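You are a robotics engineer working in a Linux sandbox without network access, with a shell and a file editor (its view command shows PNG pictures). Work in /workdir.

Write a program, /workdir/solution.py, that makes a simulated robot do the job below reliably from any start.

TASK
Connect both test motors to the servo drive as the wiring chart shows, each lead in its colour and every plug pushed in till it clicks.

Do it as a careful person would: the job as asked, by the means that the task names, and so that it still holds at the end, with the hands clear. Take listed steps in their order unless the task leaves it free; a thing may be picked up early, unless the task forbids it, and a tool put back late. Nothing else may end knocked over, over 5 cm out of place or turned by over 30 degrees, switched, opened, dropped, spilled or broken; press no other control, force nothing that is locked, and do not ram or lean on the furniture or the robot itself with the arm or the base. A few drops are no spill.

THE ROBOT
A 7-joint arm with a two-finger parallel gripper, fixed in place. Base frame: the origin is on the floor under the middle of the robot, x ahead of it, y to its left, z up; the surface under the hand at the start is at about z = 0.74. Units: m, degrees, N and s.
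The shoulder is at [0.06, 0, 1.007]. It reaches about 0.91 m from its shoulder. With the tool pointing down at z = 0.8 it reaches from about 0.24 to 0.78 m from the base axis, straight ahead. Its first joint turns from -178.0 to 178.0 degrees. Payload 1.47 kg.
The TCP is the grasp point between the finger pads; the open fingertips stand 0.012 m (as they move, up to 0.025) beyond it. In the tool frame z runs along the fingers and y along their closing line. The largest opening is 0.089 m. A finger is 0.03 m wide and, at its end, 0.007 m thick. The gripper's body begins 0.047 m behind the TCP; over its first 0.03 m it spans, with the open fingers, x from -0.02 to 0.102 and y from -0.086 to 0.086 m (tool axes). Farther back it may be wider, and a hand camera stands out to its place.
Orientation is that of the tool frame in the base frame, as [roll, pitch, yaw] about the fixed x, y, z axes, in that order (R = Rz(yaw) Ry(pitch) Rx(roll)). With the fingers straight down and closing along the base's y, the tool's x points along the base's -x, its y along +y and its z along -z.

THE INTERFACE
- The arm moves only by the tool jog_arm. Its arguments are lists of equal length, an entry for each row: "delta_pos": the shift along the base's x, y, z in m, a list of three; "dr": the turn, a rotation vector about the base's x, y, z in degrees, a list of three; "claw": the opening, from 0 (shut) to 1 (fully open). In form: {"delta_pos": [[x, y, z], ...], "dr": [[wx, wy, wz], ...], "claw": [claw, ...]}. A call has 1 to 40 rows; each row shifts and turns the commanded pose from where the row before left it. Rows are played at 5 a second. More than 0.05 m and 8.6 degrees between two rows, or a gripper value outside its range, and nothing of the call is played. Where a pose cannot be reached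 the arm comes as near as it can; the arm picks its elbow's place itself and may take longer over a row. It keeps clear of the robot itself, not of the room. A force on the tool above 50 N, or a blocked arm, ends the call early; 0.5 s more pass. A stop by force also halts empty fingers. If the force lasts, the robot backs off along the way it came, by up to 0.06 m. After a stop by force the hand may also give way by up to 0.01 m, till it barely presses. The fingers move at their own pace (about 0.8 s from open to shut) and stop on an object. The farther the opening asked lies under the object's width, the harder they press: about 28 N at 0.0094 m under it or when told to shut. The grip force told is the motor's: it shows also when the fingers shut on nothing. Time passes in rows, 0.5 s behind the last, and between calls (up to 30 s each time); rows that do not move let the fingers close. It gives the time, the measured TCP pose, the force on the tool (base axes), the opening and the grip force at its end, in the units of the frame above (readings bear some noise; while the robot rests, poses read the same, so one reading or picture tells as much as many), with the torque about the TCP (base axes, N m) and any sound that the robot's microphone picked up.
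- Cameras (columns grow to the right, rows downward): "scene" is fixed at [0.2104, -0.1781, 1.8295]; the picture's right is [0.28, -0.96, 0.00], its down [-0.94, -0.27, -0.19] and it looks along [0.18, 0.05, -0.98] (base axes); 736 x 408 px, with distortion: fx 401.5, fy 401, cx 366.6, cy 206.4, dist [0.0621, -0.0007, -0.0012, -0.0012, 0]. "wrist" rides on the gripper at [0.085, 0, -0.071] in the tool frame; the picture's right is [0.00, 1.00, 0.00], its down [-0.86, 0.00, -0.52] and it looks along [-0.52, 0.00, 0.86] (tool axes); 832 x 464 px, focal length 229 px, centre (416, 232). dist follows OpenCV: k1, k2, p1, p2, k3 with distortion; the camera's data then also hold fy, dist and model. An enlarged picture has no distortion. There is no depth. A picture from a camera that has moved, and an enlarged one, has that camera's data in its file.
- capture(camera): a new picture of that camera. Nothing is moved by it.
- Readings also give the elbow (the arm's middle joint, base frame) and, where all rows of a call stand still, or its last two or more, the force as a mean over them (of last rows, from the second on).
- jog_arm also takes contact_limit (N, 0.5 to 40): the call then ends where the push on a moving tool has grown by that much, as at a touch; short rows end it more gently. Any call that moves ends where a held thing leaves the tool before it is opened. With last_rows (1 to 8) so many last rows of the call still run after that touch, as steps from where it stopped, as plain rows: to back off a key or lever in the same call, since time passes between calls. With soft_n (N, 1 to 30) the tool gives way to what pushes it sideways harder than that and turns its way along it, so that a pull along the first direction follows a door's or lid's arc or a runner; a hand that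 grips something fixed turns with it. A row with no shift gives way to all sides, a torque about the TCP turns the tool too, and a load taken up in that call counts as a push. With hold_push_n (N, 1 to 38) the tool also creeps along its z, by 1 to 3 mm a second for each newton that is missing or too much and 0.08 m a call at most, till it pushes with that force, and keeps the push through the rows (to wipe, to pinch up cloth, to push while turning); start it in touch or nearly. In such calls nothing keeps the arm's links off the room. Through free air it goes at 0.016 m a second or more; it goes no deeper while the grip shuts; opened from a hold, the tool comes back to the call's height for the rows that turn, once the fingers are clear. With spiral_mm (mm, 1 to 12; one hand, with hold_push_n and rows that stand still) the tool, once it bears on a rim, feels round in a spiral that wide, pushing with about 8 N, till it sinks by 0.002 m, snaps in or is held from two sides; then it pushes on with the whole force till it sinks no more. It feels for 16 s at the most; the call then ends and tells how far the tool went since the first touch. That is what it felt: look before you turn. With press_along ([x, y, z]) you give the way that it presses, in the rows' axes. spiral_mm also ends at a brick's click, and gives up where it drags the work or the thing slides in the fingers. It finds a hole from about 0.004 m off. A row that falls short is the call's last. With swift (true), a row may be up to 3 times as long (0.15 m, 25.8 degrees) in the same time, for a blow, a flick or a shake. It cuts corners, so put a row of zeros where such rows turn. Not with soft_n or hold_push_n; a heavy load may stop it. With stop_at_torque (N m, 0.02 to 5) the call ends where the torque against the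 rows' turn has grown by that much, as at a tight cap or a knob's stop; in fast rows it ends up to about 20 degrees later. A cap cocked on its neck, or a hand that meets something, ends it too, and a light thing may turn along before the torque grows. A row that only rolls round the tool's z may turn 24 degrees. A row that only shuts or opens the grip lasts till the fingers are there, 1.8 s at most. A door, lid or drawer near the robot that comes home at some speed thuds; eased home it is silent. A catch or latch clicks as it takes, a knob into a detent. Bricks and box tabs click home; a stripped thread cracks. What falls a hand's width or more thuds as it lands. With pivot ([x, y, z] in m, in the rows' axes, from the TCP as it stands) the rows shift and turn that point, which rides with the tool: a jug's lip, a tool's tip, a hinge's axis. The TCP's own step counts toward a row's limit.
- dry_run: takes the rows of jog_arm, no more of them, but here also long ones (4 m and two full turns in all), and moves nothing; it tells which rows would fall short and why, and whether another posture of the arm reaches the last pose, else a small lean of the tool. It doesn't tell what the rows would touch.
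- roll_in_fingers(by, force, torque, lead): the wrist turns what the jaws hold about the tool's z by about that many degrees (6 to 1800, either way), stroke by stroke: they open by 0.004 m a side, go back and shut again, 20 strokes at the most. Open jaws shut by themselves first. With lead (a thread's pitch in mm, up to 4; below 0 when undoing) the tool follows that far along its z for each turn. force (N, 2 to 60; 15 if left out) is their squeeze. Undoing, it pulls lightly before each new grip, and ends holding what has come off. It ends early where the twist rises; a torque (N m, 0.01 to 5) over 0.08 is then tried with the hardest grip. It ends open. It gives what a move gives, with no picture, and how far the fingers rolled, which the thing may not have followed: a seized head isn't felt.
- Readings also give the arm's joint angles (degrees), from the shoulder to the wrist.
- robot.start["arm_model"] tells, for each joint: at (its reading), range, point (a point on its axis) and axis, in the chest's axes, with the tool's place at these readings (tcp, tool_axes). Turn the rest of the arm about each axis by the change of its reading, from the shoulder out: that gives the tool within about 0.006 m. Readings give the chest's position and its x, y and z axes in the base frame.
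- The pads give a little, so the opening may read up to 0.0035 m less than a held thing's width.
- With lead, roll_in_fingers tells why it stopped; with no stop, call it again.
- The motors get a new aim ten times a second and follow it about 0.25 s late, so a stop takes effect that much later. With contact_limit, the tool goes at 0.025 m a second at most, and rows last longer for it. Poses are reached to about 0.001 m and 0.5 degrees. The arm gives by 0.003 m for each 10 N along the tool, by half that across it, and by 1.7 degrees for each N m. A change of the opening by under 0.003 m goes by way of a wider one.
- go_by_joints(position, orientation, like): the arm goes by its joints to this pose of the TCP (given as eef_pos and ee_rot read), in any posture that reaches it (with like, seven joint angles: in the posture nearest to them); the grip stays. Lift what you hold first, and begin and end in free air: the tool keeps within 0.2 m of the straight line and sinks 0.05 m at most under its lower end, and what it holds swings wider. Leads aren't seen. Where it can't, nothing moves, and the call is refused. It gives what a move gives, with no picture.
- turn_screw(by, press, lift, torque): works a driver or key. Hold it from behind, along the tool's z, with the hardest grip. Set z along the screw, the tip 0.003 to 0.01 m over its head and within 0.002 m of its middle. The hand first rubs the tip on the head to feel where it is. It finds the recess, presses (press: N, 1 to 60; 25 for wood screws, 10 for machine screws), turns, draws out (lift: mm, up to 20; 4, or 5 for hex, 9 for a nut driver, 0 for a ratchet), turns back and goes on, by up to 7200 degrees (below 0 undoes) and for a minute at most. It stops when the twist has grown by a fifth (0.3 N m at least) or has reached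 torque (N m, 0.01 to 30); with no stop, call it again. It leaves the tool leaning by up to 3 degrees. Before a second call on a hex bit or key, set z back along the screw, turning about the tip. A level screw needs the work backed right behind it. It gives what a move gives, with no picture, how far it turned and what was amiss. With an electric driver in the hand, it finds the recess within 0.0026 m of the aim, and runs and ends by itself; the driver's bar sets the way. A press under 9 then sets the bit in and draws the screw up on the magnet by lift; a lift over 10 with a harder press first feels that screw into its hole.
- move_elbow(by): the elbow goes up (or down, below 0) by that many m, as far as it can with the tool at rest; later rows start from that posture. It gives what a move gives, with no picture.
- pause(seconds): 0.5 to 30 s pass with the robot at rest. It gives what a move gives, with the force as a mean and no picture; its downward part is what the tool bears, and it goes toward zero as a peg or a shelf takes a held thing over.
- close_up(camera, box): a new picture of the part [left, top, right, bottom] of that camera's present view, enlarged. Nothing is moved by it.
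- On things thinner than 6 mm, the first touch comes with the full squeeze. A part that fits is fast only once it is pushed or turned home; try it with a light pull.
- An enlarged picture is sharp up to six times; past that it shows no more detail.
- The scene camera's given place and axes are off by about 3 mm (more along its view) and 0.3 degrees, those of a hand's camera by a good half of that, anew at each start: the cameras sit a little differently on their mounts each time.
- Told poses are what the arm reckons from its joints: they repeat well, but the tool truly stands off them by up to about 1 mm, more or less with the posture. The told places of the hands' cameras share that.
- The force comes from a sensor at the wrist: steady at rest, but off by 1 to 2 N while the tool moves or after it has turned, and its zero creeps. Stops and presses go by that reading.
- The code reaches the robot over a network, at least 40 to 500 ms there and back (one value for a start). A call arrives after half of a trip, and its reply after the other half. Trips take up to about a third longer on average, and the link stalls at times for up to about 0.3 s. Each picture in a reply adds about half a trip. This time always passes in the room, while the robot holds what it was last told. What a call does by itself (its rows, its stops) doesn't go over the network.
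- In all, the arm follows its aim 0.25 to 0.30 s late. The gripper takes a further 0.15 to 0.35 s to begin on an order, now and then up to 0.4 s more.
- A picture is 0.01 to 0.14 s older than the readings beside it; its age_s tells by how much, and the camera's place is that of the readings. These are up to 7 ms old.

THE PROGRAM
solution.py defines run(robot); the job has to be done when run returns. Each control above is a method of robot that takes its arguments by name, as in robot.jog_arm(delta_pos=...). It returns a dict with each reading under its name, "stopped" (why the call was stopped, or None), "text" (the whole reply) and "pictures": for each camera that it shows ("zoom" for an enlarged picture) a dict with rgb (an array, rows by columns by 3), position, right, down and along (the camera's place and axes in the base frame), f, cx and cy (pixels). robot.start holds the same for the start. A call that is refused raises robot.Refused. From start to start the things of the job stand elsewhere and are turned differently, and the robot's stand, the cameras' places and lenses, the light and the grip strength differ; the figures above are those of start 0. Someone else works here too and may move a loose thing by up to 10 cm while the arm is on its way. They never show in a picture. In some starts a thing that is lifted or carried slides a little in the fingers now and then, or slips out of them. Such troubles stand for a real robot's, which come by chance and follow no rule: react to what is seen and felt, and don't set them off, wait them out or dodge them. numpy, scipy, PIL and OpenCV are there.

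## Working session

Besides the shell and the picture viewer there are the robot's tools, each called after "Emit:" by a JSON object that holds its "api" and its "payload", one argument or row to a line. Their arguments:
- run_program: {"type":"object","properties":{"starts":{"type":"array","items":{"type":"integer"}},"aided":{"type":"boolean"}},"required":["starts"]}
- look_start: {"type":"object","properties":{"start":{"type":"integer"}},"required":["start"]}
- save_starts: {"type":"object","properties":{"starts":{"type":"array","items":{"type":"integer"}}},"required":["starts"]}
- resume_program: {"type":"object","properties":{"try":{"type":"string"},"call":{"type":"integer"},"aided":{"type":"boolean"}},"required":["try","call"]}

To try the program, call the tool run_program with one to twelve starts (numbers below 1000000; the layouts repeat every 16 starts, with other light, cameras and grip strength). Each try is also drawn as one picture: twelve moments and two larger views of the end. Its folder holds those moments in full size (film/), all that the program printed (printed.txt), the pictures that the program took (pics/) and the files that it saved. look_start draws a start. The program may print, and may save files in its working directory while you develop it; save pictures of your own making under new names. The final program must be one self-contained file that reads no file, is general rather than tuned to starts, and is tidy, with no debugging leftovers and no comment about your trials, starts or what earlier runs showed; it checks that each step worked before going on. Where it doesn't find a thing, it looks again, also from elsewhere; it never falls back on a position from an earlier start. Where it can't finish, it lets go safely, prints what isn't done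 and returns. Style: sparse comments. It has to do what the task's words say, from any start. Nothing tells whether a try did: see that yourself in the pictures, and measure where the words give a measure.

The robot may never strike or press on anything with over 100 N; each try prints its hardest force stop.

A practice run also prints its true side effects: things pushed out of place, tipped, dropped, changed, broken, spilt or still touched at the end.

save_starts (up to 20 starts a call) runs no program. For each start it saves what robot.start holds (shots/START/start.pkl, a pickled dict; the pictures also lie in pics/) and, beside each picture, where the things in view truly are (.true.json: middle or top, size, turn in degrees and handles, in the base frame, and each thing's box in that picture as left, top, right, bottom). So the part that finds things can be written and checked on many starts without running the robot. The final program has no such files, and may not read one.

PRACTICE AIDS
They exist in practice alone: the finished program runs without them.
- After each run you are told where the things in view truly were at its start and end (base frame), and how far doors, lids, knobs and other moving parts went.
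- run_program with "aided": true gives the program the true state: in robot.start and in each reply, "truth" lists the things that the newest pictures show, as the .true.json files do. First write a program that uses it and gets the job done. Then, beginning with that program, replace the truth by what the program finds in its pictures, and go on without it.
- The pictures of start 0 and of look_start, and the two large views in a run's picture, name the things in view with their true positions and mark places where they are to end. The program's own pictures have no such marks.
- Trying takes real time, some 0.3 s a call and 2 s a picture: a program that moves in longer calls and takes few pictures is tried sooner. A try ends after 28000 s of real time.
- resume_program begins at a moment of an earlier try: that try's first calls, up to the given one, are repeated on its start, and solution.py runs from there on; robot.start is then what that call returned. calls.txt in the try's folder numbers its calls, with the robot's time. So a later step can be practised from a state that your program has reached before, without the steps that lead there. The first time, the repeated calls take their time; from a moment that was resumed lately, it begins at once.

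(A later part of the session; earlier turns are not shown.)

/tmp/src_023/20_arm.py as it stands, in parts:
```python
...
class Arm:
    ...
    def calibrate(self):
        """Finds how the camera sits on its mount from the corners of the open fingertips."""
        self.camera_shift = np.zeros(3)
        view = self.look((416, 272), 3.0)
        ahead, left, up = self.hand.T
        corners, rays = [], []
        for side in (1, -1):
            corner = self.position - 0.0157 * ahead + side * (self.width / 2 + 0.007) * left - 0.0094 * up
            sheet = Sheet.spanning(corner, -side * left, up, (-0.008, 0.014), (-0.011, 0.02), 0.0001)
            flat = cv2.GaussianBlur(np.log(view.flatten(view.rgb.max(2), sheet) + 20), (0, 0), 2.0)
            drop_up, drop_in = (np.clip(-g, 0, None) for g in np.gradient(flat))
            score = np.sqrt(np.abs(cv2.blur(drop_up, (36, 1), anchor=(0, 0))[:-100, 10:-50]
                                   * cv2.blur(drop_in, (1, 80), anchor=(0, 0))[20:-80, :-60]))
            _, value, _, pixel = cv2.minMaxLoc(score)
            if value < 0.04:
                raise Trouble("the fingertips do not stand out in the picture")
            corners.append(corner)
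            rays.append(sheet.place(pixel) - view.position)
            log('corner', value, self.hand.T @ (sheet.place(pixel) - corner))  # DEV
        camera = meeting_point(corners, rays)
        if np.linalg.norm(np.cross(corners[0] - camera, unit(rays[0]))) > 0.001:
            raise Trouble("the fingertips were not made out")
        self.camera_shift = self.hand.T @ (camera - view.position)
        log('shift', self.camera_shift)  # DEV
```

```bash
cd /workdir && cat src/70_job.py src/90_run.py | head -c 29500
```

```text
# ---------------------------------------------------------------- the job

def retry(step, variants):
    """Runs step with one variant after the other until it works."""
    for variant in variants[:-1]:
        try:
            return step(variant)
        except Trouble as trouble:
            print(f"Looking again: {trouble}.")
    return step(variants[-1])


@dataclass
class Grip:
    position: np.ndarray
    hand: np.ndarray
    opening: float
    entry: np.ndarray
    entry_opening: float


class Job:
    def __init__(self, robot):
        self.robot, self.arm = robot, Arm(robot)
        self.wiring, self.sockets, self.leads = [], [], []
        self.seated, self.doubted = {}, set()
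        self.attempts, self.tried_holds, self.phantoms = defaultdict(list), [], []

    # ---- getting to know the rig

    def prepare(self):
        arm = self.arm
        guess = bearing_of_leads([View(picture) for picture in self.robot.start["pictures"].values()])
        if guess is None:
            guess = bearing(arm.position - SHOULDER)
        arm.grip(FULL_OPENING)
        arm.rebase(*retry(self.find_rig, [guess + turn for turn in (0, -30, 30, -65, 65)]))
        self.wiring = retry(self.look_at_chart, [(0.0, 2.4), (0.08, 1.9), (-0.08, 1.9), (0.0, 3.0)])
        log('wiring', self.wiring)  # DEV
        try:
            retry(self.calibrate, [(-0.2, 0.0), (-0.22, 0.05), (-0.18, -0.05), (-0.25, 0.1)])
        except Trouble as trouble:
            print(f"Going by the camera's told place: {trouble}.")
        sockets = retry(self.look_at_sockets, [(0.32, 7), (0.38, 10), (0.4, 13)])
        middle = np.mean([sockets[k].mouth for k in DRIVE], 0) * [1, 1, 0]
        heading = sockets[DRIVE[0]].heading
        arm.rebase(middle, heading)
        self.sockets = [Socket((s.mouth - middle) @ frame(heading), s.heading - heading, s.wide) for s in sockets]
        log('mouths', np.array([s.mouth for s in self.sockets]))  # DEV

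    def find_rig(self, guess):
        arm = self.arm
        arm.wind(arm.side, guess, afresh=True)
        arm.move(SHOULDER + 0.38 * frame(guess)[:, 0] + 0.08 * UP, frame(guess, 18))
        _, middle, heading = first = find_front(arm.look(), guess)
        arm.move(middle - 0.16 * frame(heading)[:, 0] + 0.33 * UP, frame(heading, 14))
        return max(first, find_front(arm.look(), heading), key=lambda front: front[0])[1:]

    def look_at_chart(self, variant):
        y, zoom = variant
        self.arm.move([-0.11, y, TABLE + 0.42], frame(0, 30))
        return read_chart(self.arm.look_at([0.2, 0.0, TABLE + 0.14], zoom))

    def calibrate(self, place):
        self.arm.move([*place, CLEAR_Z - 0.03], frame(0))
        self.arm.calibrate()

    def look_at_front(self, y, zoom):
        arm = self.arm
        place = drawn_in([-0.03, y, CLEAR_Z - 0.025], arm.shoulder, 0.69)
        if bearing(place - arm.shoulder) * arm.side < -15:
            arm.wind(-arm.side)
        arm.move(place, frame(0), FULL_OPENING)
        return arm.look_at([0.0, y, TABLE + SOCKET_HEIGHT], zoom)

    def look_at_sockets(self, variant):
        span, stops = variant
        sockets = map_sockets([self.look_at_front(y, 2.0) for y in self.arm.side * np.linspace(span, -span, stops)])
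        for colour, *terminals in self.wiring:
            if any(sockets[k].wide != (colour == "orange") for k in terminals):
                raise Trouble(f"a socket for the {colour} plugs seems to be of another size")
        return sockets

    # ---- looking over the leads

    def plug_wanted_in(self, terminal):
        colour = next(wire[0] for wire in self.wiring if terminal in wire[1:])
        return Plug.seated_in(self.sockets[terminal], colour, terminal)

    def survey(self, y):
        arm = self.arm
        arm.rise(CLEAR_Z - 0.02)
        arm.wind(arm.side if (y - arm.shoulder[1]) * arm.side > -0.1 else -arm.side)
        arm.move(drawn_in([-0.125, y, TABLE + 0.36], arm.shoulder, 0.57), frame(0, -12), FULL_OPENING, step=0.045)
        first, last = (arm.pixel_of([-0.1, edge, TABLE])[0] for edge in (-0.62, 0.62))
        columns = {min(first + 238, 416), max(last - 238, 416)}
        return Survey([arm.look((column, 0), 1.75) for column in sorted(columns)])

    def look_over(self, side):
        """Finds all the leads, from further places for as long as a cable is not followed in full."""
        best = {colour: (np.inf, []) for colour in HUES}
        for y in side * np.array([0.17, 0.03, 0.3, -0.15]):
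            survey = self.survey(y)
            if not best["orange"][1]:
                self.doubted |= {k for k in range(len(TERMINALS))
                                 if survey.shows(self.plug_wanted_in(k)) != (k in self.seated)}
            for colour in HUES:
                if best[colour][0] > 0.5:
                    seated = [plug for plug in self.seated.values() if plug.colour == colour]
                    connections = [wire[1:] for wire in self.wiring if wire[0] == colour]
                    leads = survey.trace(colour, seated, connections, self.phantoms)
                    doubt = max((lead.doubt * (len(lead.seated) < 2) for lead in leads), default=np.inf)
                    best[colour] = min(best[colour], (doubt, leads), key=lambda found: found[0])
            self.leads = [lead for _, leads in best.values() for lead in leads]
            dev_survey(self, survey)  # DEV
            if all(doubt <= 0.5 for doubt, _ in best.values()):
                break

    def inspect(self, terminals):
        """Looks closely at these sockets. Gives the plugs that stick in one without having clicked home."""
        slack = []
        for first in sorted({k - k % 3 for k in terminals}, reverse=self.arm.side < 0):
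            view = self.look_at_front(self.sockets[first + 1].mouth[1], 3.2)
            for terminal in range(first, first + 3):
                home = self.plug_wanted_in(terminal)
                plug, score = fit_plug([view], home.nudged, (0.001, 0.001, 2.0),
                                       [(-gap, 0, 0) for gap in np.arange(0, 0.011, 0.002)])
                gap = (home.centre - plug.centre) @ home.axes[:, 0]
                log('   inspect', TERMINALS[terminal], gap, score, terminal in self.seated)  # DEV
                if score < 0.3 or gap > 0.0035:
                    self.seated.pop(terminal, None)
                if score >= 0.3 and terminal not in self.seated:
                    slack.append(plug)
        return slack

    # ---- taking a plug

    def wind_for(self, poses):
        """Winds the wrist to the side that leaves it most play in these (place, heading) poses, above all the first."""
        arm = self.arm

        def merit(side):
            spare = [play(*pose, arm.shoulder, side) for pose in poses]
            return min(spare) if spare[0] > 5 else spare[0] - 360

        arm.wind(arm.side if merit(arm.side) >= min(15, merit(-arm.side)) else -arm.side)
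        if poses[0][1] * arm.side < -50:
            arm.rise(CLEAR_Z + 0.02)
            arm.move(hand=frame(-50 * arm.side))

    def look_down_on(self, place, heading, opening):
        """A close picture from straight above."""
        arm = self.arm
        above, heading = np.r_[place[:2], CLEAR_Z], np.clip(heading, -100, 100)
        tilt = 0.0
        while tilt < 30 and lean_needed(above + 0.085 * frame(heading)[:, 0], arm.shoulder) > tilt:
            tilt += 5.0
        hand = frame(heading, tilt)
        goal = above - (hand @ CAMERA) * [1, 1, 0]
        while lean_needed(goal, arm.shoulder) > 0.6 * tilt:
            goal = goal - 0.005 * frame(bearing(goal - arm.shoulder))[:, 0]
        arm.move(goal, hand, opening)
        return arm.look_at(place, 3.0)

    def hover(self, place, heading):
        """Brings the fingers over the place."""
        arm, above = self.arm, np.r_[place[:2], CARRY_Z + 0.01]
        hand = leaning_hand(above, heading, arm.shoulder)
        arm.move(np.r_[place[:2], CLEAR_Z - 0.01], hand)
        if not hand_is_clear(above, hand, arm.opening, []):
            above[2] = CLEAR_Z - 0.02
        if not arm.move(above, hand):
            raise Trouble("the hand could not get above it")

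    def examine(self, plug, skew):
        """The plug's exact pose, and what lies around it as seen from above."""
        middle = plug.at(GRIP_STATIONS[0])
        top = self.look_down_on(middle, plug.heading + skew, opening_for(plug, skew))
        self.hover(middle, plug.heading + skew)
        starts = [(a, b, 0, 0, 0) for a in (-0.008, -0.004, 0, 0.004, 0.008) for b in (-0.008, -0.004, 0, 0.004, 0.008)]
        exact, score = fit_plug([top, self.arm.look_at(middle, 3.0)],
                                lambda v: Plug(plug.colour, plug.centre + v[:3], plug.heading + v[3], v[4]),
                                (0.002, 0.002, 0.002, 5.0, 4.0), starts)
        dev_truth(self, 'examine', exact, score)  # DEV
        if score < 0.2:
            self.phantoms.append(plug)
            raise Trouble("it is no longer where it was seen")
        points = [other.outline() for lead in self.leads for other in lead.ends if other is not plug]
        for colour in HUES:
            seen = top.places_of(colour, exact.centre[2])
            if colour == plug.colour:
                local = (seen - exact.centre) @ frame(exact.heading)
                seen = seen[(np.abs(local[:, 1]) > plug.radius + 0.0025) | (np.abs(local[:, 0]) > 0.045)]
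            points.append(seen)
        return exact, np.vstack(points)

    def plan_grip(self, plug, skew, socket, obstacles, ways, least_room):
        """The best of these ways to grip the plug, or None if none leaves the fingers that much room."""
        shoulder, heading, opening, best = self.arm.shoulder, plug.heading + skew, opening_for(plug, skew), (-1.0, None)
        # The plug must be level at the socket, so a pitch that the hand needs there is taken on now.
        pitch = max(pitch_of(leaning_hand(place + 0.02 * UP, way, shoulder)) for place, way in
                    ((plug.centre, heading), (socket.mouth - [0.016, 0, 0], socket.heading)))
        for rank, (station, entry, share) in enumerate(ways):
            if entry > station and crossing(plug, obstacles, station - 0.008, entry) is not None:
                continue  # that would draw a cable away from the rig, and perhaps its plug out
            middle, run_up = plug.at(station + 0.0003 * pitch), (entry - station) * frame(plug.heading)[:, 0]
            hand = leaning_hand(middle + 0.02 * UP, heading, shoulder, pitch)
            lowest = TABLE + 0.0008 + FINGERTIP * hand[2, 2] + np.abs(hand[2, :2]) @ [0.015, opening / 2 + 0.007]
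            position = middle + max(FINGERTIP - 0.007, (lowest - middle[2]) / hand[2, 2]) * hand[:, 2]
            room = room_for_fingers(middle + run_up, heading, share * opening, obstacles)
            clear = all(hand_is_clear(place, hand, opening, self.seated.values())
                        for place in (position, position + run_up))
            log('   room', entry, room, clear, hand[2])  # DEV
            worth = min(room, 0.003) - 0.00015 * rank
            if clear and room >= least_room and worth > best[0] and abs(hand[2, 1]) < 0.09:
                best = (worth, Grip(position, hand, opening, position + run_up, share * opening))
        return best[1]

    def slide(self, plug, grip):
        """Moves the open fingers along the plug, spreading them if a neighbour draws it along. Gives its pose now."""
        arm, axes, offset = self.arm, frame(plug.heading), grip.position - plug.centre
        starts = [(*shift, 0) for shift in lattice(np.arange(-0.02, 0.021, 0.004), (-0.004, 0, 0.004))]
        for stride in range(8):
            now, score = fit_plug([arm.look_at(plug.centre, 2.5)], plug.nudged, (0.003, 0.002, 5.0), starts)
            log('   slid', (now.centre - plug.centre) @ axes, now.heading - plug.heading, score)  # DEV
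            if score > 0.3 and np.linalg.norm(now.centre - plug.centre) > 0.003:
                plug = now
                if stride and hand_is_clear(arm.aim, grip.hand, grip.opening + 0.02, self.seated.values()):
                    arm.grip(grip.opening + 0.02)
                    arm.grip(grip.opening + 0.005)
            along, aside, _ = (plug.centre + offset - arm.aim) @ axes
            shifts = aside * axes[:, 1], np.clip(along, -0.02, 0.02) * axes[:, 0]
            if abs(along) < 0.002 + 0.001 * stride:
                break
            if not all(arm.move(arm.aim + shift, step=0.003, limit=5.0, free=False) for shift in shifts):
                break
        if abs((plug.centre + offset - arm.position) @ axes[:, 0]) > 0.012:
            raise Trouble("the fingers could not get alongside it")
        return plug

    def pick(self, plug, grip):
        """Grips the plug, if need be after easing its neighbours aside. Gives its pose in the hand."""
        arm = self.arm
        arm.move(np.r_[grip.entry[:2], arm.aim[2]], grip.hand, grip.entry_opening)
        arm.move(grip.entry, step=0.005, limit=6.0, free=False)
        if arm.position[2] - grip.entry[2] > plug.radius - 0.002:
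            raise Trouble("the fingers met something on their way down")
        if grip.entry_opening < grip.opening:
            arm.grip(grip.opening)
        if not np.allclose(grip.entry, grip.position):
            log('   slide', (grip.entry - grip.position) @ plug.axes[:, 0])  # DEV
            plug = self.slide(plug, grip)
        arm.grip(0.0)
        if abs(arm.width + 0.0005 - 2 * plug.radius) > 0.002:
            raise Trouble(f"the fingers closed to {arm.width * 1000:.1f} mm")
        held = plug.moved(arm.hand.T, -arm.hand.T @ arm.position)
        return Plug(plug.colour, held.centre * [1, 0, 1], 0.0, held.rise)

    def check_grip(self, plug):
        if self.arm.width < 2 * plug.radius - 0.004:
            raise Trouble("it slipped out of the fingers")

    def lift(self, plug, grip, obstacles):
        """Lifts a gripped plug, having first drawn its nose out from under whatever lies across it."""
        arm, ahead = self.arm, frame(plug.heading)[:, 0]
        station = crossing(plug, obstacles, (grip.entry - plug.centre) @ ahead, PIN_TIP + 0.008)
        if station is not None:
            log('   back out', station)  # DEV
            arm.move(arm.aim + 0.002 * UP, free=False)
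            arm.move(arm.aim - (PIN_TIP + 0.015 - max(station, 0.0)) * ahead, step=0.005, limit=5.0, free=False)
        arm.move(np.r_[arm.aim[:2], CARRY_Z], step=0.005, limit=7.0)
        self.check_grip(plug)

    def let_go(self):
        """Opens the fingers, low over the bench if they hold something, and rises."""
        arm = self.arm
        if arm.opening == 0.0 and arm.width > 0.002:
            arm.move(np.r_[min(arm.aim[0], -0.06), arm.aim[1], TABLE + FINGERTIP + 0.003],
                     step=0.005, limit=6.0, free=False)
        if arm.opening == 0.0:
            arm.grip(arm.width + 0.01)
        # A bent cable sticks between fingers that stand close, so they open as far as they may on the way up.
        for opening, z in ((0.03, CARRY_Z - 0.03), (0.05, CARRY_Z + 0.01), (FULL_OPENING, TABLE + 0.23)):
            if opening > arm.opening and hand_is_clear(arm.aim, arm.aim_hand, opening, self.seated.values()):
                arm.grip(opening)
            self.withdraw(z)

    def withdraw(self, z):
        """Rises, and gives way to a cable that has caught on a finger until it drops off."""
        arm = self.arm
        for _ in range(6):
            if arm.aim[2] > z - 0.002 or arm.move(np.r_[arm.aim[:2], z], step=0.005, limit=3.5) or arm.fell_short:
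                return
            log('   snag', arm.force)  # DEV
            way = unit(arm.force * [1, 1, 0] + [0.5, 0, 0])
            for shift in (0.025 * way - 0.015 * UP, 0.025 * way, 0.025 * way * [0, 1, 0]):
                goal = np.maximum(arm.aim + shift, [-1, -1, TABLE + FINGERTIP + 0.02])
                if hand_is_clear(goal, arm.aim_hand, arm.opening, self.seated.values()):
                    arm.move(goal, step=0.01, free=False)
                    break

    def lay_down(self, lead, end, held):
        """Puts the plug on a free place, pointing at the rig as nearly as its cable and the wrist allow."""
        arm = self.arm
        rests = plan_rest(lead, end, self.leads, arm.position, arm.shoulder, arm.side)
        arm.rise(CARRY_Z)
        for rest, share in itertools.product(rests[:8], (0.7, 1.0)):
            hand = frame(share * rest.heading, np.clip(-held.rise, -5, 15))
            above = np.r_[(rest.centre - hand @ held.centre)[:2], CARRY_Z]
            if arm.can_follow([(above, hand), (above - 0.06 * UP, hand)]):
                log('   rest', rest.centre, rest.heading, share)  # DEV
                arm.move(above, hand, step=0.01, limit=10.0)
                break
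        self.let_go()

    def pull_free(self, lead, end):
        """Draws a buried or hemmed-in plug into the open by its cable."""
        arm, colour = self.arm, lead.ends[end].colour
        place, heading, shift, turn = plan_pull(lead, end, self.leads, arm.shoulder, self.tried_holds)
        self.tried_holds.append(place)
        arm.rise(CLEAR_Z)
        self.wind_for([(place, heading), (place + shift, heading + turn)])
        left = frame(heading)[:, 1]
        views = [self.look_down_on(place + aside * left, heading, PINCH_OPENING)
                 for aside in (np.copysign(0.045, (arm.shoulder - place) @ left), 0.0)]
        place, heading = fit_cable(views, colour, place, heading)
        foreign = np.vstack([views[-1].places_of(other, place[2]) for other in HUES if other != colour])
        log('   pinch', place, heading, room_for_fingers(place, heading, PINCH_OPENING, foreign))  # DEV
        if room_for_fingers(place, heading, PINCH_OPENING, foreign) < -0.004:
            raise Trouble("another cable lies too close to its own")
        self.hover(place, heading)
        arm.move(np.r_[place[:2], FINGERTIP + max(place[2] - 0.012, TABLE + 0.0005)], step=0.005, limit=6.0, free=False)
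        arm.grip(0.0)
        if not 0.002 < arm.width < 0.012:
            raise Trouble(f"the fingers closed to {arm.width * 1000:.1f} mm on its cable")
        arm.move(arm.aim + 0.006 * UP, step=0.005, free=False)
        arm.move(arm.aim + shift, frame(turn) @ arm.aim_hand, step=0.005, limit=5.0, free=False)
        self.let_go()

    # ---- plugging in

    def pose_at(self, socket, held, gap):
        """The hand's pose that holds the pin's tip this far in front of the socket."""
        hand = leaning_hand(socket.mouth + [-0.016, 0, 0.02], socket.heading, self.arm.shoulder, -held.rise)
        return socket.mouth - gap * frame(socket.heading)[:, 0] - hand @ held.at(PIN_TIP), hand

    def look_in_hand(self, held, socket):
        """The plug's pose between the fingers as it is now, and the socket as the same picture shows it."""
        arm = self.arm
        self.check_grip(held)
        view = arm.look((416, 295), 3.4)
        position, hand = arm.position, arm.hand

        def pose_of(v):
            centre = held.centre + v[0] * np.cross(SIGHT, [0, 1, 0]) + v[1] * SIGHT + [0, v[3], 0]
            return Plug(held.colour, centre, 0.0, held.rise + v[2]).moved(hand, position)

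        starts = [(a, 0, tilt, 0) for a in np.arange(-0.01, 0.0101, 0.002) for tilt in (-20, -10, 0, 10, 20)]
        plug, score = fit_plug([view], pose_of, (0.001, 0.002, 3.0, 0.0005), starts, np.array([0, 0.025, 0.002, 0]),
                               arm.width - 0.0005)
        dev_truth(self, 'inhand', plug, score)  # DEV
        log('   held moved', (plug.moved(hand.T, -hand.T @ position).centre - held.centre), held.rise, plug.moved(hand.T, -hand.T @ position).rise)  # DEV
        if score < 0.5:
            raise Trouble("it does not lie properly between the fingers")
        return plug.moved(hand.T, -hand.T @ position), socket.as_seen_in(view)

    def push_home(self, socket, held):
        """Pushes the pin in. Gives whether it clicked, and how deep it seems to have gone."""
        arm, inward = self.arm, frame(socket.heading)[:, 0]
        position, hand = self.pose_at(socket, held, 0.004)
        arm.move(position, hand, step=0.005)
        self.heed_sounds()
        arm.move(position + 0.022 * inward, step=0.002, limit=18.0, free=False)
        depth = (arm.position + arm.hand @ held.at(PIN_TIP) - socket.mouth) @ inward
        if depth > 0.004 and not arm.heard("snap", "click"):
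            arm.move(arm.aim + 0.015 * inward, step=0.001, limit=28.0, free=False)
        log('   depth', depth, arm.force, arm.sounds)  # DEV
        return depth > 0.004 and arm.heard("snap", "click"), depth

    def insert(self, terminal, held):
        """Plugs in what the hand holds in front of the socket, and lets go of it."""
        arm, socket, felt = self.arm, self.sockets[terminal], None
        for nudge in (0.0, 0.0, 0.002, -0.002):
            held, socket = self.look_in_hand(held, socket)
            if felt is not None:
                # The picture leaves the distance along the line of sight open; the touch on the housing tells it.
                held.centre = held.centre + SIGHT * np.clip((felt - held.at(PIN_TIP)[0]) / SIGHT[0], -0.007, 0.007)
            home = self.pose_at(socket, held, BODY_FRONT - PIN_TIP)
            if abs(held.rise) > 28 or not hand_is_clear(*home, arm.width, []):
                raise Trouble("it has shifted too far in the fingers")
            clicked, depth = self.push_home(replace(socket, mouth=socket.mouth + nudge * UP), held)
            if clicked:
                self.seated[terminal] = self.plug_wanted_in(terminal)
                arm.move(arm.position + 0.0005 * frame(socket.heading)[:, 0], free=False)
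                arm.grip(2 * held.radius + 0.01)
                arm.move(arm.aim + [-0.003, 0, 0.07], step=0.02)
                return
            felt = held.at(PIN_TIP)[0] - depth if depth < 0.004 else None
            arm.move(*self.pose_at(socket, held, 0.012), step=0.005)
        raise Trouble("it did not go in as it was held")

    def carry(self, socket, held):
        arm = self.arm
        position, hand = self.pose_at(socket, held, 0.012)
        above = np.r_[position[:2], CARRY_Z]
        if not arm.can_follow([(above, hand), (position, hand), self.pose_at(socket, held, -0.015)]):
            raise Trouble("the wrist cannot turn it to the socket in one go")
        if not (arm.move(above, hand, step=0.01, limit=10.0) and arm.move(position, step=0.005, limit=10.0)):
            raise Trouble("it was held back on the way to the socket")

    def work_on(self, lead, end):
        plug, socket, attempts = lead.ends[end], self.sockets[lead.goals[end]], self.attempts[lead.goals[end]]
        skew = skew_for(plug, socket, in_the_way(lead, end, self.leads), self.arm.shoulder)
        log('   skew', skew)  # DEV
        self.wind_for([(plug.centre, plug.heading + skew), (socket.mouth - [0.03, 0, 0], socket.heading)])
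        try:
            plug, obstacles = self.examine(plug, skew)
            ways = DIRECT_WAYS if attempts[-1:] == ["grip"] else DIRECT_WAYS + SLIDING_WAYS
            least_room = -0.007 if attempts[-2:] == ["pull"] * 2 else 0.0005
            grip = self.plan_grip(plug, skew, socket, obstacles, ways, least_room)
        except Trouble:
            attempts.append("look")
            if attempts[-3:] != ["look"] * 3 and sum(map(plug.resembles, self.phantoms)) < 2:
                raise
            grip = None
        if grip is None or attempts[-3:] == ["grip"] * 3:
            attempts.append("pull")
            self.pull_free(lead, end)
            return
        attempts.append("grip")
        held = self.pick(plug, grip)
        try:
            self.lift(plug, grip, obstacles)
            self.carry(socket, held)
            self.insert(lead.goals[end], held)
        except Trouble:
            if self.arm.width > 0.002:
                self.lay_down(lead, end, held)
            raise

    def seat_again(self, plug):
        """Takes a plug that sticks loosely in its socket, draws it back and pushes it home."""
        socket = self.sockets[plug.terminal]
        self.wind_for([(plug.centre, socket.heading)])
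        position, hand, opening = plug.at(GRIP_STATIONS[0]) + 0.018 * UP, frame(socket.heading), opening_for(plug)
        self.arm.move(np.r_[position[:2], CLEAR_Z - 0.025], hand, opening)
        held = self.pick(plug, Grip(position, hand, opening, position, opening))
        self.arm.move(*self.pose_at(socket, held, 0.012), step=0.003)
        self.insert(plug.terminal, held)

    def heed_sounds(self):
        if self.arm.heard("pop"):
            self.doubted |= set(self.seated)
        self.arm.sounds = ""

    def next_step(self, side):
        """The terminal to attend to and what to do there; None if all twelve were seen to be home."""
        for attempt in range(3):
            self.heed_sounds()
            if len(self.seated) < len(TERMINALS):
                self.look_over(side)
            else:
                self.doubted |= set(self.seated)
            count = len(self.seated)
            slack, self.doubted = self.inspect(self.doubted), set()
            if slack:
                return slack[0].terminal, lambda: self.seat_again(slack[0])
            if len(self.seated) == len(TERMINALS):
                return None
            if len(self.seated) == count and any(plug.terminal is None for lead in self.leads for plug in lead.ends):
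                lead, end = choose_plug(self.leads, self.sockets, self.arm.shoulder, side, self.attempts)
                if lead.ends[end].centre[1] * side > -0.12 or attempt:
                    log('WORK', lead.ends[end].colour, TERMINALS[lead.goals[end]], lead.ends[end].centre, lead.ends[end].heading)  # DEV
                    return lead.goals[end], lambda: self.work_on(lead, end)
            side = -side
        raise Trouble("the remaining plugs are nowhere to be seen")

    def connect_all(self):
        for _ in range(60):
            step = retry(self.next_step, [self.arm.side, -self.arm.side])
            if step is None:
                return
            terminal, action = step
            try:
                action()
            except (Trouble, self.robot.Refused) as trouble:
                print(f"The plug for {TERMINALS[terminal]}: {trouble}.")
                log('TROUBLE', trouble)  # DEV
                self.let_go()


def run(robot):
    job = Job(robot)
    try:
        job.prepare()
        job.connect_all()
    except (Trouble, robot.Refused) as trouble:
        print(f"Stopping: {trouble}.")
    job.let_go()
    missing = [name for k, name in enumerate(TERMINALS) if k not in job.seated]
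    if missing:
        print(f"Not plugged in: {', '.join(missing)}.")
    else:
        print("All twelve plugs have clicked in as the chart shows.")
```

```bash
cd /workdir && sed -i 's/if value < 0.04:/if value < 0.07:/' src/20_arm.py && cat dev/build.sh && cat dev/sum.py && cat dev/ends.py && bash dev/build.sh && ls runs | tail -12 && grep -h "^corner" runs/*/printed.txt 2>/dev/null | awk '{print $2}' | sort -n | head -20
```

```text
#!/bin/bash
cd /workdir
if [ "$1" = final ]; then cat src/*.py | grep -v '# DEV$' > solution.py; else cat src/*.py dev/hooks.py > solution.py; fi
python3 -m py_compile solution.py; date
import glob,sys,re
for r in sorted(glob.glob('/workdir/runs/%03d_*'%int(sys.argv[1])),key=lambda r:int(r.split('start')[1])):
    L=open(r+'/log.txt').read().split('\n'); out=[]; n=0; s=''
    for l in L:
        if l.startswith('    #'): n=l.split()[0]
        if l.startswith('   survey'): s=l.split()[1]
        if l.startswith('WORK'): out.append(' '+l[5].upper()+':'+l[l.index(' ',5)+1:l.index(' [')].replace('left ','l').replace('right ','r'))
        elif l.startswith('   pull'): out.append('(pull %s)'%s)
        elif l.startswith('   depth') and 'snap' not in l: out.append('(miss%s)'%n)
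        elif l.startswith(('   snag','   back out','   rest','   slide','   refused')) or (l.startswith('   skew') and l.split()[1]!='0.0'): out.append('(%s %s)'%(l.split()[0],n))
        elif l.startswith('PRINT') and 'All twelve' not in l and 'into the open' not in l: out.append(' <<%s %s %s>>'%(s,n,l.split(':',1)[-1].strip()[:50]))
        elif l.startswith('    #') and 'heard' in l and l.split('heard:')[1].split()[0]!='snap': out.append('(%s %s)'%(l.split('heard:')[1].split()[0],n))
    print(r.split('_')[-1],'OK' if any('All twelve' in l for l in L) else 'FAIL',n,'surveys',sum(l.startswith('   survey') for l in L),''.join(out))
import cv2,glob,sys,numpy as np
rows=[]
for r in sorted(glob.glob('/workdir/runs/%03d_*'%int(sys.argv[1]))):
    fs=sorted(glob.glob(r+'/pics/*_zoom.png'),key=lambda f:int(f.split('/')[-1].split('_')[0]))[-4:]
    row=np.hstack([cv2.resize(cv2.imread(f)[::-1,::-1][130:440],None,fx=.42,fy=.42,interpolation=cv2.INTER_AREA) for f in fs])
    cv2.putText(row,r.split('start')[1],(4,122),0,0.6,(0,0,255),2); rows.append(row)
cv2.imwrite('/workdir/v/b.png',np.vstack(rows))
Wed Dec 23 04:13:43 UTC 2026
023_start120
023_start121
023_start122
023_start123
024_start114
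024_start115
024_start117
024_start129
024_start130
024_start132
024_start137
024_start143
```

Emit:
{"api": "run_program", "payload": {
  "starts": [129,117,114,144,147,148,150,156,157,158]
}}

```text
start 129: the program ran to its end; ended at 764 s after 442 calls; force stops 0; side effects: none; picture: runs/025_start129/film.png
truly, at the start (base frame, m): purple brake lead middle [0.093, 0.535, 0.743]; purple plug middle [0.193, 0.609, 0.746], turned -73.0 degrees; purple plug middle [0.217, 0.532, 0.746], turned -73.0 degrees; orange power lead middle [0.005, 0.651, 0.744]; orange plug middle [0.108, 0.719, 0.748], turned -76.0 degrees; orange plug middle [0.128, 0.641, 0.748], turned -76.0 degrees; green encoder lead middle [0.239, 0.356, 0.744]; green plug middle [0.3, 0.467, 0.746], turned -48.0 degrees; green plug middle [0.354, 0.4, 0.747], turned -49.0 degrees; orange power lead middle [0.296, 0.321, 0.745]; orange plug middle [0.402, 0.387, 0.748], turned -77.0 degrees; orange plug middle [0.418, 0.309, 0.748], turned -77.0 degrees; green encoder lead middle [0.445, 0.076, 0.743]; green plug middle [0.521, 0.175, 0.746], turned -55.0 degrees; green plug middle [0.564, 0.108, 0.746], turned -57.0 degrees; purple brake lead middle [0.484, 0.176, 0.744]
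truly, at the end (base frame, m): purple brake lead middle [0.178, 0.552, 0.77]; purple plug middle [0.212, 0.669, 0.782], turned -45.0 degrees; purple plug middle [0.325, 0.556, 0.782], turned -45.0 degrees; orange power lead middle [0.199, 0.544, 0.767]; orange plug middle [0.177, 0.703, 0.782], turned -43.0 degrees; orange plug middle [0.36, 0.521, 0.782], turned -47.0 degrees; green encoder lead middle [0.248, 0.486, 0.763]; green plug middle [0.248, 0.633, 0.782], turned -44.0 degrees; green plug middle [0.396, 0.485, 0.782], turned -45.0 degrees; orange power lead middle [0.43, 0.3, 0.765]; orange plug middle [0.432, 0.449, 0.782], turned -44.0 degrees; orange plug middle [0.58, 0.301, 0.781], turned -46.0 degrees; green encoder lead middle [0.491, 0.252, 0.773]; green plug middle [0.467, 0.414, 0.782], turned -45.0 degrees; green plug middle [0.65, 0.23, 0.782], turned -46.0 degrees; purple brake lead middle [0.479, 0.244, 0.762]
All twelve plugs have clicked in as the chart shows.

start 117: the program ran to its end; ended at 574 s after 308 calls; force stops 0; side effects: none; picture: runs/025_start117/film.png
truly, at the start (base frame, m): purple brake lead middle [0.203, 0.445, 0.743]; purple plug middle [0.275, 0.548, 0.746], turned -53.0 degrees; purple plug middle [0.321, 0.483, 0.746], turned -56.0 degrees; orange power lead middle [0.13, 0.504, 0.746]; orange plug middle [0.165, 0.623, 0.748], turned -34.0 degrees; orange plug middle [0.23, 0.575, 0.748], turned -37.0 degrees; green encoder lead middle [0.336, 0.319, 0.743]; green plug middle [0.347, 0.442, 0.746], turned -24.0 degrees; green plug middle [0.42, 0.41, 0.746], turned -24.0 degrees; orange power lead middle [0.384, 0.174, 0.744]; orange plug middle [0.402, 0.296, 0.748], turned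 -28.0 degrees; orange plug middle [0.473, 0.259, 0.748], turned -27.0 degrees; green encoder lead middle [0.505, 0.058, 0.745]; green plug middle [0.549, 0.173, 0.746], turned -40.0 degrees; green plug middle [0.612, 0.123, 0.746], turned -40.0 degrees; purple brake lead middle [0.48, 0.108, 0.743]
truly, at the end (base frame, m): purple brake lead middle [0.259, 0.464, 0.762]; purple plug middle [0.283, 0.598, 0.782], turned -45.0 degrees; purple plug middle [0.396, 0.485, 0.782], turned -45.0 degrees; orange power lead middle [0.271, 0.471, 0.77]; orange plug middle [0.248, 0.632, 0.782], turned -42.0 degrees; orange plug middle [0.431, 0.45, 0.782], turned -46.0 degrees; green encoder lead middle [0.319, 0.412, 0.764]; green plug middle [0.318, 0.562, 0.781], turned -45.0 degrees; green plug middle [0.467, 0.414, 0.782], turned -46.0 degrees; orange power lead middle [0.501, 0.229, 0.768]; orange plug middle [0.503, 0.378, 0.782], turned -44.0 degrees; orange plug middle [0.65, 0.231, 0.782], turned -46.0 degrees; green encoder lead middle [0.561, 0.182, 0.769]; green plug middle [0.538, 0.343, 0.782], turned -44.0 degrees; green plug middle [0.721, 0.16, 0.782], turned -46.0 degrees; purple brake lead middle [0.552, 0.172, 0.762]
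All twelve plugs have clicked in as the chart shows.

start 114: the program ran to its end; ended at 594 s after 336 calls; force stops 0; side effects: none; picture: runs/025_start114/film.png
truly, at the start (base frame, m): purple brake lead middle [0.306, -0.044, 0.743]; purple plug middle [0.405, 0.031, 0.746], turned -72.0 degrees; purple plug middle [0.431, -0.045, 0.746], turned -72.0 degrees; orange power lead middle [0.284, 0.186, 0.744]; orange plug middle [0.399, 0.231, 0.748], turned -88.0 degrees; orange plug middle [0.402, 0.151, 0.748], turned -88.0 degrees; green encoder lead middle [0.409, -0.002, 0.747]; green plug middle [0.529, -0.007, 0.746], turned -109.0 degrees; green plug middle [0.503, -0.083, 0.746], turned -109.0 degrees; orange power lead middle [0.364, -0.235, 0.744]; orange plug middle [0.459, -0.156, 0.748], turned -69.0 degrees; orange plug middle [0.488, -0.231, 0.748], turned -69.0 degrees; green encoder lead middle [0.416, -0.413, 0.744]; green plug middle [0.54, -0.423, 0.746], turned -113.0 degrees; green plug middle [0.508, -0.497, 0.746], turned -115.0 degrees; purple brake lead middle [0.327, -0.364, 0.743]
truly, at the end (base frame, m): purple brake lead middle [0.461, 0.093, 0.765]; purple plug middle [0.573, 0.172, 0.782], turned -90.0 degrees; purple plug middle [0.573, 0.012, 0.782], turned -90.0 degrees; orange power lead middle [0.476, 0.093, 0.766]; orange plug middle [0.573, 0.222, 0.782], turned -89.0 degrees; orange plug middle [0.573, -0.037, 0.782], turned -91.0 degrees; green encoder lead middle [0.468, 0.02, 0.763]; green plug middle [0.573, 0.122, 0.782], turned -90.0 degrees; green plug middle [0.573, -0.087, 0.782], turned -91.0 degrees; orange power lead middle [0.468, -0.232, 0.769]; orange plug middle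 [0.573, -0.138, 0.782], turned -90.0 degrees; orange plug middle [0.573, -0.347, 0.782], turned -91.0 degrees; green encoder lead middle [0.489, -0.324, 0.77]; green plug middle [0.573, -0.188, 0.782], turned -89.0 degrees; green plug middle [0.573, -0.447, 0.782], turned -91.0 degrees; purple brake lead middle [0.472, -0.328, 0.773]
All twelve plugs have clicked in as the chart shows.

start 144: the program ran to its end; ended at 557 s after 331 calls; force stops 0; side effects: none; picture: runs/025_start144/film.png
truly, at the start (base frame, m): purple brake lead middle [0.394, 0.103, 0.743]; purple plug middle [0.499, 0.17, 0.746], turned -77.0 degrees; purple plug middle [0.518, 0.092, 0.746], turned -77.0 degrees; orange power lead middle [0.42, 0.219, 0.744]; orange plug middle [0.514, 0.299, 0.748], turned -69.0 degrees; orange plug middle [0.543, 0.224, 0.748], turned -69.0 degrees; green encoder lead middle [0.357, -0.012, 0.743]; green plug middle [0.469, 0.041, 0.746], turned -83.0 degrees; green plug middle [0.478, -0.038, 0.746], turned -83.0 degrees; orange power lead middle [0.398, -0.113, 0.746]; orange plug middle [0.519, -0.098, 0.748], turned -101.0 degrees; orange plug middle [0.505, -0.177, 0.748], turned -104.0 degrees; green encoder lead middle [0.379, -0.457, 0.743]; green plug middle [0.469, -0.371, 0.746], turned -65.0 degrees; green plug middle [0.503, -0.443, 0.746], turned -65.0 degrees; purple brake lead middle [0.293, -0.174, 0.743]
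truly, at the end (base frame, m): purple brake lead middle [0.462, 0.144, 0.762]; purple plug middle [0.573, 0.222, 0.782], turned -90.0 degrees; purple plug middle [0.573, 0.063, 0.782], turned -90.0 degrees; orange power lead middle [0.475, 0.143, 0.77]; orange plug middle [0.573, 0.272, 0.782], turned -89.0 degrees; orange plug middle [0.573, 0.013, 0.782], turned -92.0 degrees; green encoder lead middle [0.466, 0.068, 0.769]; green plug middle [0.573, 0.172, 0.782], turned -89.0 degrees; green plug middle [0.573, -0.037, 0.782], turned -90.0 degrees; orange power lead middle [0.468, -0.192, 0.762]; orange plug middle [0.573, -0.088, 0.782], turned -90.0 degrees; orange plug middle [0.573, -0.297, 0.782], turned -91.0 degrees; green encoder lead middle [0.476, -0.267, 0.767]; green plug middle [0.573, -0.138, 0.782], turned -90.0 degrees; green plug middle [0.573, -0.397, 0.782], turned -90.0 degrees; purple brake lead middle [0.461, -0.268, 0.766]
All twelve plugs have clicked in as the chart shows.

start 147: the program ran to its end; ended at 513 s after 328 calls; force stops 0; side effects: none; picture: runs/025_start147/film.png
truly, at the start (base frame, m): purple brake lead middle [0.376, 0.158, 0.743]; purple plug middle [0.49, 0.209, 0.746], turned -85.0 degrees; purple plug middle [0.497, 0.13, 0.746], turned -85.0 degrees; orange power lead middle [0.395, 0.37, 0.744]; orange plug middle [0.516, 0.393, 0.748], turned -98.0 degrees; orange plug middle [0.505, 0.314, 0.748], turned -98.0 degrees; green encoder lead middle [0.404, 0.065, 0.743]; green plug middle [0.526, 0.095, 0.746], turned -94.0 degrees; green plug middle [0.517, 0.019, 0.746], turned -95.0 degrees; orange power lead middle [0.383, -0.016, 0.746]; orange plug middle [0.502, -0.041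, 0.748], turned -120.0 degrees; orange plug middle [0.471, -0.101, 0.748], turned -117.0 degrees; green encoder lead middle [0.4, -0.373, 0.743]; green plug middle [0.504, -0.305, 0.746], turned -76.0 degrees; green plug middle [0.524, -0.383, 0.746], turned -76.0 degrees; purple brake lead middle [0.361, -0.178, 0.743]
truly, at the end (base frame, m): purple brake lead middle [0.462, 0.201, 0.763]; purple plug middle [0.573, 0.272, 0.782], turned -90.0 degrees; purple plug middle [0.573, 0.113, 0.782], turned -90.0 degrees; orange power lead middle [0.477, 0.188, 0.764]; orange plug middle [0.573, 0.322, 0.782], turned -88.0 degrees; orange plug middle [0.573, 0.063, 0.782], turned -92.0 degrees; green encoder lead middle [0.474, 0.136, 0.768]; green plug middle [0.573, 0.222, 0.782], turned -90.0 degrees; green plug middle [0.573, 0.013, 0.782], turned -90.0 degrees; orange power lead middle [0.467, -0.142, 0.766]; orange plug middle [0.573, -0.038, 0.782], turned -89.0 degrees; orange plug middle [0.573, -0.247, 0.782], turned -91.0 degrees; green encoder lead middle [0.474, -0.225, 0.779]; green plug middle [0.573, -0.088, 0.782], turned -88.0 degrees; green plug middle [0.573, -0.347, 0.782], turned -91.0 degrees; purple brake lead middle [0.473, -0.232, 0.772]
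All twelve plugs have clicked in as the chart shows.

start 148: the program ran to its end; ended at 2456 s after 1418 calls; force stops 0; side effects: none; picture: runs/025_start148/film.png
truly, at the start (base frame, m): purple brake lead middle [0.125, 0.609, 0.749]; purple plug middle [0.232, 0.668, 0.746], turned -81.0 degrees; purple plug middle [0.245, 0.589, 0.746], turned -81.0 degrees; orange power lead middle [0.113, 0.429, 0.744]; orange plug middle [0.115, 0.552, 0.748], turned -20.0 degrees; orange plug middle [0.19, 0.525, 0.748], turned -20.0 degrees; green encoder lead middle [0.238, 0.47, 0.743]; green plug middle [0.333, 0.558, 0.746], turned -74.0 degrees; green plug middle [0.354, 0.481, 0.746], turned -74.0 degrees; orange power lead middle [0.376, 0.334, 0.744]; orange plug middle [0.421, 0.449, 0.748], turned -40.0 degrees; orange plug middle [0.482, 0.397, 0.748], turned -40.0 degrees; green encoder lead middle [0.487, 0.169, 0.745]; green plug middle [0.597, 0.227, 0.746], turned -80.0 degrees; green plug middle [0.609, 0.148, 0.746], turned -80.0 degrees; purple brake lead middle [0.444, 0.198, 0.744]
truly, at the end (base frame, m): purple brake lead middle [0.228, 0.566, 0.764]; purple plug middle [0.247, 0.703, 0.782], turned -44.0 degrees; purple plug middle [0.361, 0.591, 0.782], turned -45.0 degrees; orange power lead middle [0.236, 0.564, 0.756]; orange plug middle [0.222, 0.715, 0.749], turned -26.0 degrees; orange plug middle [0.395, 0.556, 0.782], turned -48.0 degrees; green encoder lead middle [0.282, 0.535, 0.767]; green plug middle [0.283, 0.667, 0.781], turned -43.0 degrees; green plug middle [0.429, 0.52, 0.781], turned -48.0 degrees; orange power lead middle [0.462, 0.34, 0.765]; orange plug middle [0.467, 0.485, 0.782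], turned -44.0 degrees; orange plug middle [0.615, 0.336, 0.782], turned -46.0 degrees; green encoder lead middle [0.53, 0.288, 0.771]; green plug middle [0.503, 0.449, 0.782], turned -43.0 degrees; green plug middle [0.686, 0.266, 0.782], turned -46.0 degrees; purple brake lead middle [0.517, 0.317, 0.771]
Not plugged in: left PWR.

start 150: the program ran to its end; ended at 682 s after 346 calls; force stops 0; side effects: none; picture: runs/025_start150/film.png
truly, at the start (base frame, m): purple brake lead middle [0.329, 0.221, 0.743]; purple plug middle [0.451, 0.199, 0.746], turned -119.0 degrees; purple plug middle [0.412, 0.129, 0.746], turned -119.0 degrees; orange power lead middle [0.321, 0.285, 0.746]; orange plug middle [0.424, 0.353, 0.748], turned -74.0 degrees; orange plug middle [0.443, 0.278, 0.749], turned -76.0 degrees; green encoder lead middle [0.405, 0.09, 0.748]; green plug middle [0.516, 0.133, 0.746], turned -83.0 degrees; green plug middle [0.525, 0.053, 0.746], turned -83.0 degrees; orange power lead middle [0.403, -0.014, 0.744]; orange plug middle [0.525, -0.035, 0.748], turned -118.0 degrees; orange plug middle [0.487, -0.105, 0.748], turned -118.0 degrees; green encoder lead middle [0.356, -0.422, 0.743]; green plug middle [0.44, -0.33, 0.746], turned -61.0 degrees; green plug middle [0.478, -0.4, 0.746], turned -61.0 degrees; purple brake lead middle [0.397, -0.277, 0.743]
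truly, at the end (base frame, m): purple brake lead middle [0.461, 0.193, 0.763]; purple plug middle [0.573, 0.272, 0.782], turned -90.0 degrees; purple plug middle [0.573, 0.112, 0.782], turned -90.0 degrees; orange power lead middle [0.474, 0.195, 0.767]; orange plug middle [0.573, 0.321, 0.782], turned -87.0 degrees; orange plug middle [0.572, 0.064, 0.782], turned -95.0 degrees; green encoder lead middle [0.469, 0.123, 0.764]; green plug middle [0.573, 0.222, 0.782], turned -90.0 degrees; green plug middle [0.573, 0.012, 0.782], turned -90.0 degrees; orange power lead middle [0.467, -0.142, 0.765]; orange plug middle [0.573, -0.038, 0.782], turned -90.0 degrees; orange plug middle [0.573, -0.248, 0.782], turned -90.0 degrees; green encoder lead middle [0.475, -0.218, 0.77]; green plug middle [0.573, -0.088, 0.782], turned -89.0 degrees; green plug middle [0.573, -0.348, 0.782], turned -90.0 degrees; purple brake lead middle [0.462, -0.21, 0.762]
All twelve plugs have clicked in as the chart shows.

start 156: the program ran to its end; ended at 564 s after 331 calls; force stops 0; side effects: none; picture: runs/025_start156/film.png
truly, at the start (base frame, m): purple brake lead middle [0.172, 0.319, 0.744]; purple plug middle [0.264, 0.404, 0.747], turned -66.0 degrees; purple plug middle [0.298, 0.324, 0.746], turned -69.0 degrees; orange power lead middle [0.138, 0.486, 0.744]; orange plug middle [0.186, 0.6, 0.748], turned -42.0 degrees; orange plug middle [0.246, 0.546, 0.748], turned -42.0 degrees; green encoder lead middle [0.257, 0.412, 0.743]; green plug middle [0.332, 0.511, 0.746], turned -56.0 degrees; green plug middle [0.376, 0.444, 0.746], turned -55.0 degrees; orange power lead middle [0.367, 0.215, 0.744]; orange plug middle [0.445, 0.311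, 0.748], turned -58.0 degrees; orange plug middle [0.488, 0.243, 0.748], turned -58.0 degrees; green encoder lead middle [0.538, -0.024, 0.743]; green plug middle [0.597, 0.085, 0.746], turned -47.0 degrees; green plug middle [0.652, 0.026, 0.746], turned -47.0 degrees; purple brake lead middle [0.506, 0.118, 0.743]
truly, at the end (base frame, m): purple brake lead middle [0.265, 0.459, 0.767]; purple plug middle [0.283, 0.598, 0.782], turned -45.0 degrees; purple plug middle [0.396, 0.485, 0.782], turned -45.0 degrees; orange power lead middle [0.271, 0.473, 0.767]; orange plug middle [0.248, 0.633, 0.782], turned -44.0 degrees; orange plug middle [0.431, 0.45, 0.782], turned -46.0 degrees; green encoder lead middle [0.318, 0.414, 0.762]; green plug middle [0.319, 0.562, 0.782], turned -45.0 degrees; green plug middle [0.467, 0.414, 0.782], turned -45.0 degrees; orange power lead middle [0.501, 0.23, 0.766]; orange plug middle [0.502, 0.379, 0.782], turned -45.0 degrees; orange plug middle [0.651, 0.23, 0.782], turned -45.0 degrees; green encoder lead middle [0.56, 0.182, 0.771]; green plug middle [0.538, 0.343, 0.782], turned -45.0 degrees; green plug middle [0.721, 0.16, 0.782], turned -46.0 degrees; purple brake lead middle [0.551, 0.173, 0.762]
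All twelve plugs have clicked in as the chart shows.

start 157: the program ran to its end; ended at 572 s after 313 calls; force stops 0; side effects: none; picture: runs/025_start157/film.png
truly, at the start (base frame, m): purple brake lead middle [0.298, 0.213, 0.743]; purple plug middle [0.416, 0.247, 0.746], turned -93.0 degrees; purple plug middle [0.415, 0.171, 0.746], turned -91.0 degrees; orange power lead middle [0.359, 0.315, 0.745]; orange plug middle [0.444, 0.405, 0.748], turned -62.0 degrees; orange plug middle [0.481, 0.333, 0.748], turned -63.0 degrees; green encoder lead middle [0.397, 0.057, 0.743]; green plug middle [0.498, 0.115, 0.746], turned -70.0 degrees; green plug middle [0.525, 0.04, 0.746], turned -70.0 degrees; orange power lead middle [0.364, -0.035, 0.745]; orange plug middle [0.485, -0.003, 0.748], turned -94.0 degrees; orange plug middle [0.477, -0.083, 0.748], turned -94.0 degrees; green encoder lead middle [0.404, -0.358, 0.743]; green plug middle [0.499, -0.277, 0.746], turned -69.0 degrees; green plug middle [0.528, -0.352, 0.746], turned -69.0 degrees; purple brake lead middle [0.266, -0.06, 0.741]
truly, at the end (base frame, m): purple brake lead middle [0.461, 0.243, 0.764]; purple plug middle [0.573, 0.322, 0.782], turned -90.0 degrees; purple plug middle [0.573, 0.162, 0.782], turned -90.0 degrees; orange power lead middle [0.477, 0.243, 0.765]; orange plug middle [0.573, 0.372, 0.782], turned -89.0 degrees; orange plug middle [0.573, 0.113, 0.782], turned -91.0 degrees; green encoder lead middle [0.467, 0.175, 0.767]; green plug middle [0.573, 0.272, 0.782], turned -90.0 degrees; green plug middle [0.573, 0.062, 0.782], turned -90.0 degrees; orange power lead middle [0.468, -0.093, 0.763]; orange plug middle [0.573,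 0.012, 0.782], turned -90.0 degrees; orange plug middle [0.573, -0.198, 0.782], turned -90.0 degrees; green encoder lead middle [0.476, -0.168, 0.767]; green plug middle [0.573, -0.038, 0.782], turned -90.0 degrees; green plug middle [0.573, -0.298, 0.782], turned -90.0 degrees; purple brake lead middle [0.461, -0.166, 0.766]
All twelve plugs have clicked in as the chart shows.

start 158: the program ran to its end; ended at 605 s after 347 calls; force stops 0; side effects: none; picture: runs/025_start158/film.png
truly, at the start (base frame, m): purple brake lead middle [0.17, 0.465, 0.743]; purple plug middle [0.228, 0.575, 0.746], turned -47.0 degrees; purple plug middle [0.283, 0.517, 0.746], turned -47.0 degrees; orange power lead middle [0.03, 0.57, 0.744]; orange plug middle [0.126, 0.648, 0.748], turned -70.0 degrees; orange plug middle [0.154, 0.573, 0.748], turned -69.0 degrees; green encoder lead middle [0.294, 0.328, 0.743]; green plug middle [0.323, 0.449, 0.746], turned -33.0 degrees; green plug middle [0.391, 0.406, 0.746], turned -33.0 degrees; orange power lead middle [0.338, 0.217, 0.744]; orange plug middle [0.394, 0.327, 0.748], turned -46.0 degrees; orange plug middle [0.45, 0.27, 0.748], turned -46.0 degrees; green encoder lead middle [0.629, 0.04, 0.743]; green plug middle [0.642, 0.163, 0.746], turned -25.0 degrees; green plug middle [0.715, 0.129, 0.746], turned -25.0 degrees; purple brake lead middle [0.465, 0.162, 0.743]
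truly, at the end (base frame, m): purple brake lead middle [0.213, 0.516, 0.77]; purple plug middle [0.248, 0.633, 0.782], turned -45.0 degrees; purple plug middle [0.361, 0.52, 0.782], turned -45.0 degrees; orange power lead middle [0.235, 0.507, 0.768]; orange plug middle [0.213, 0.668, 0.782], turned -43.0 degrees; orange plug middle [0.395, 0.485, 0.782], turned -47.0 degrees; green encoder lead middle [0.282, 0.45, 0.763]; green plug middle [0.283, 0.598, 0.782], turned -45.0 degrees; green plug middle [0.431, 0.45, 0.782], turned -45.0 degrees; orange power lead middle [0.466, 0.265, 0.766]; orange plug middle [0.467, 0.414, 0.782], turned -45.0 degrees; orange plug middle [0.615, 0.266, 0.781], turned -46.0 degrees; green encoder lead middle [0.524, 0.218, 0.772]; green plug middle [0.502, 0.379, 0.782], turned -45.0 degrees; green plug middle [0.686, 0.195, 0.782], turned -46.0 degrees; purple brake lead middle [0.514, 0.209, 0.762]
All twelve plugs have clicked in as the chart shows.
```

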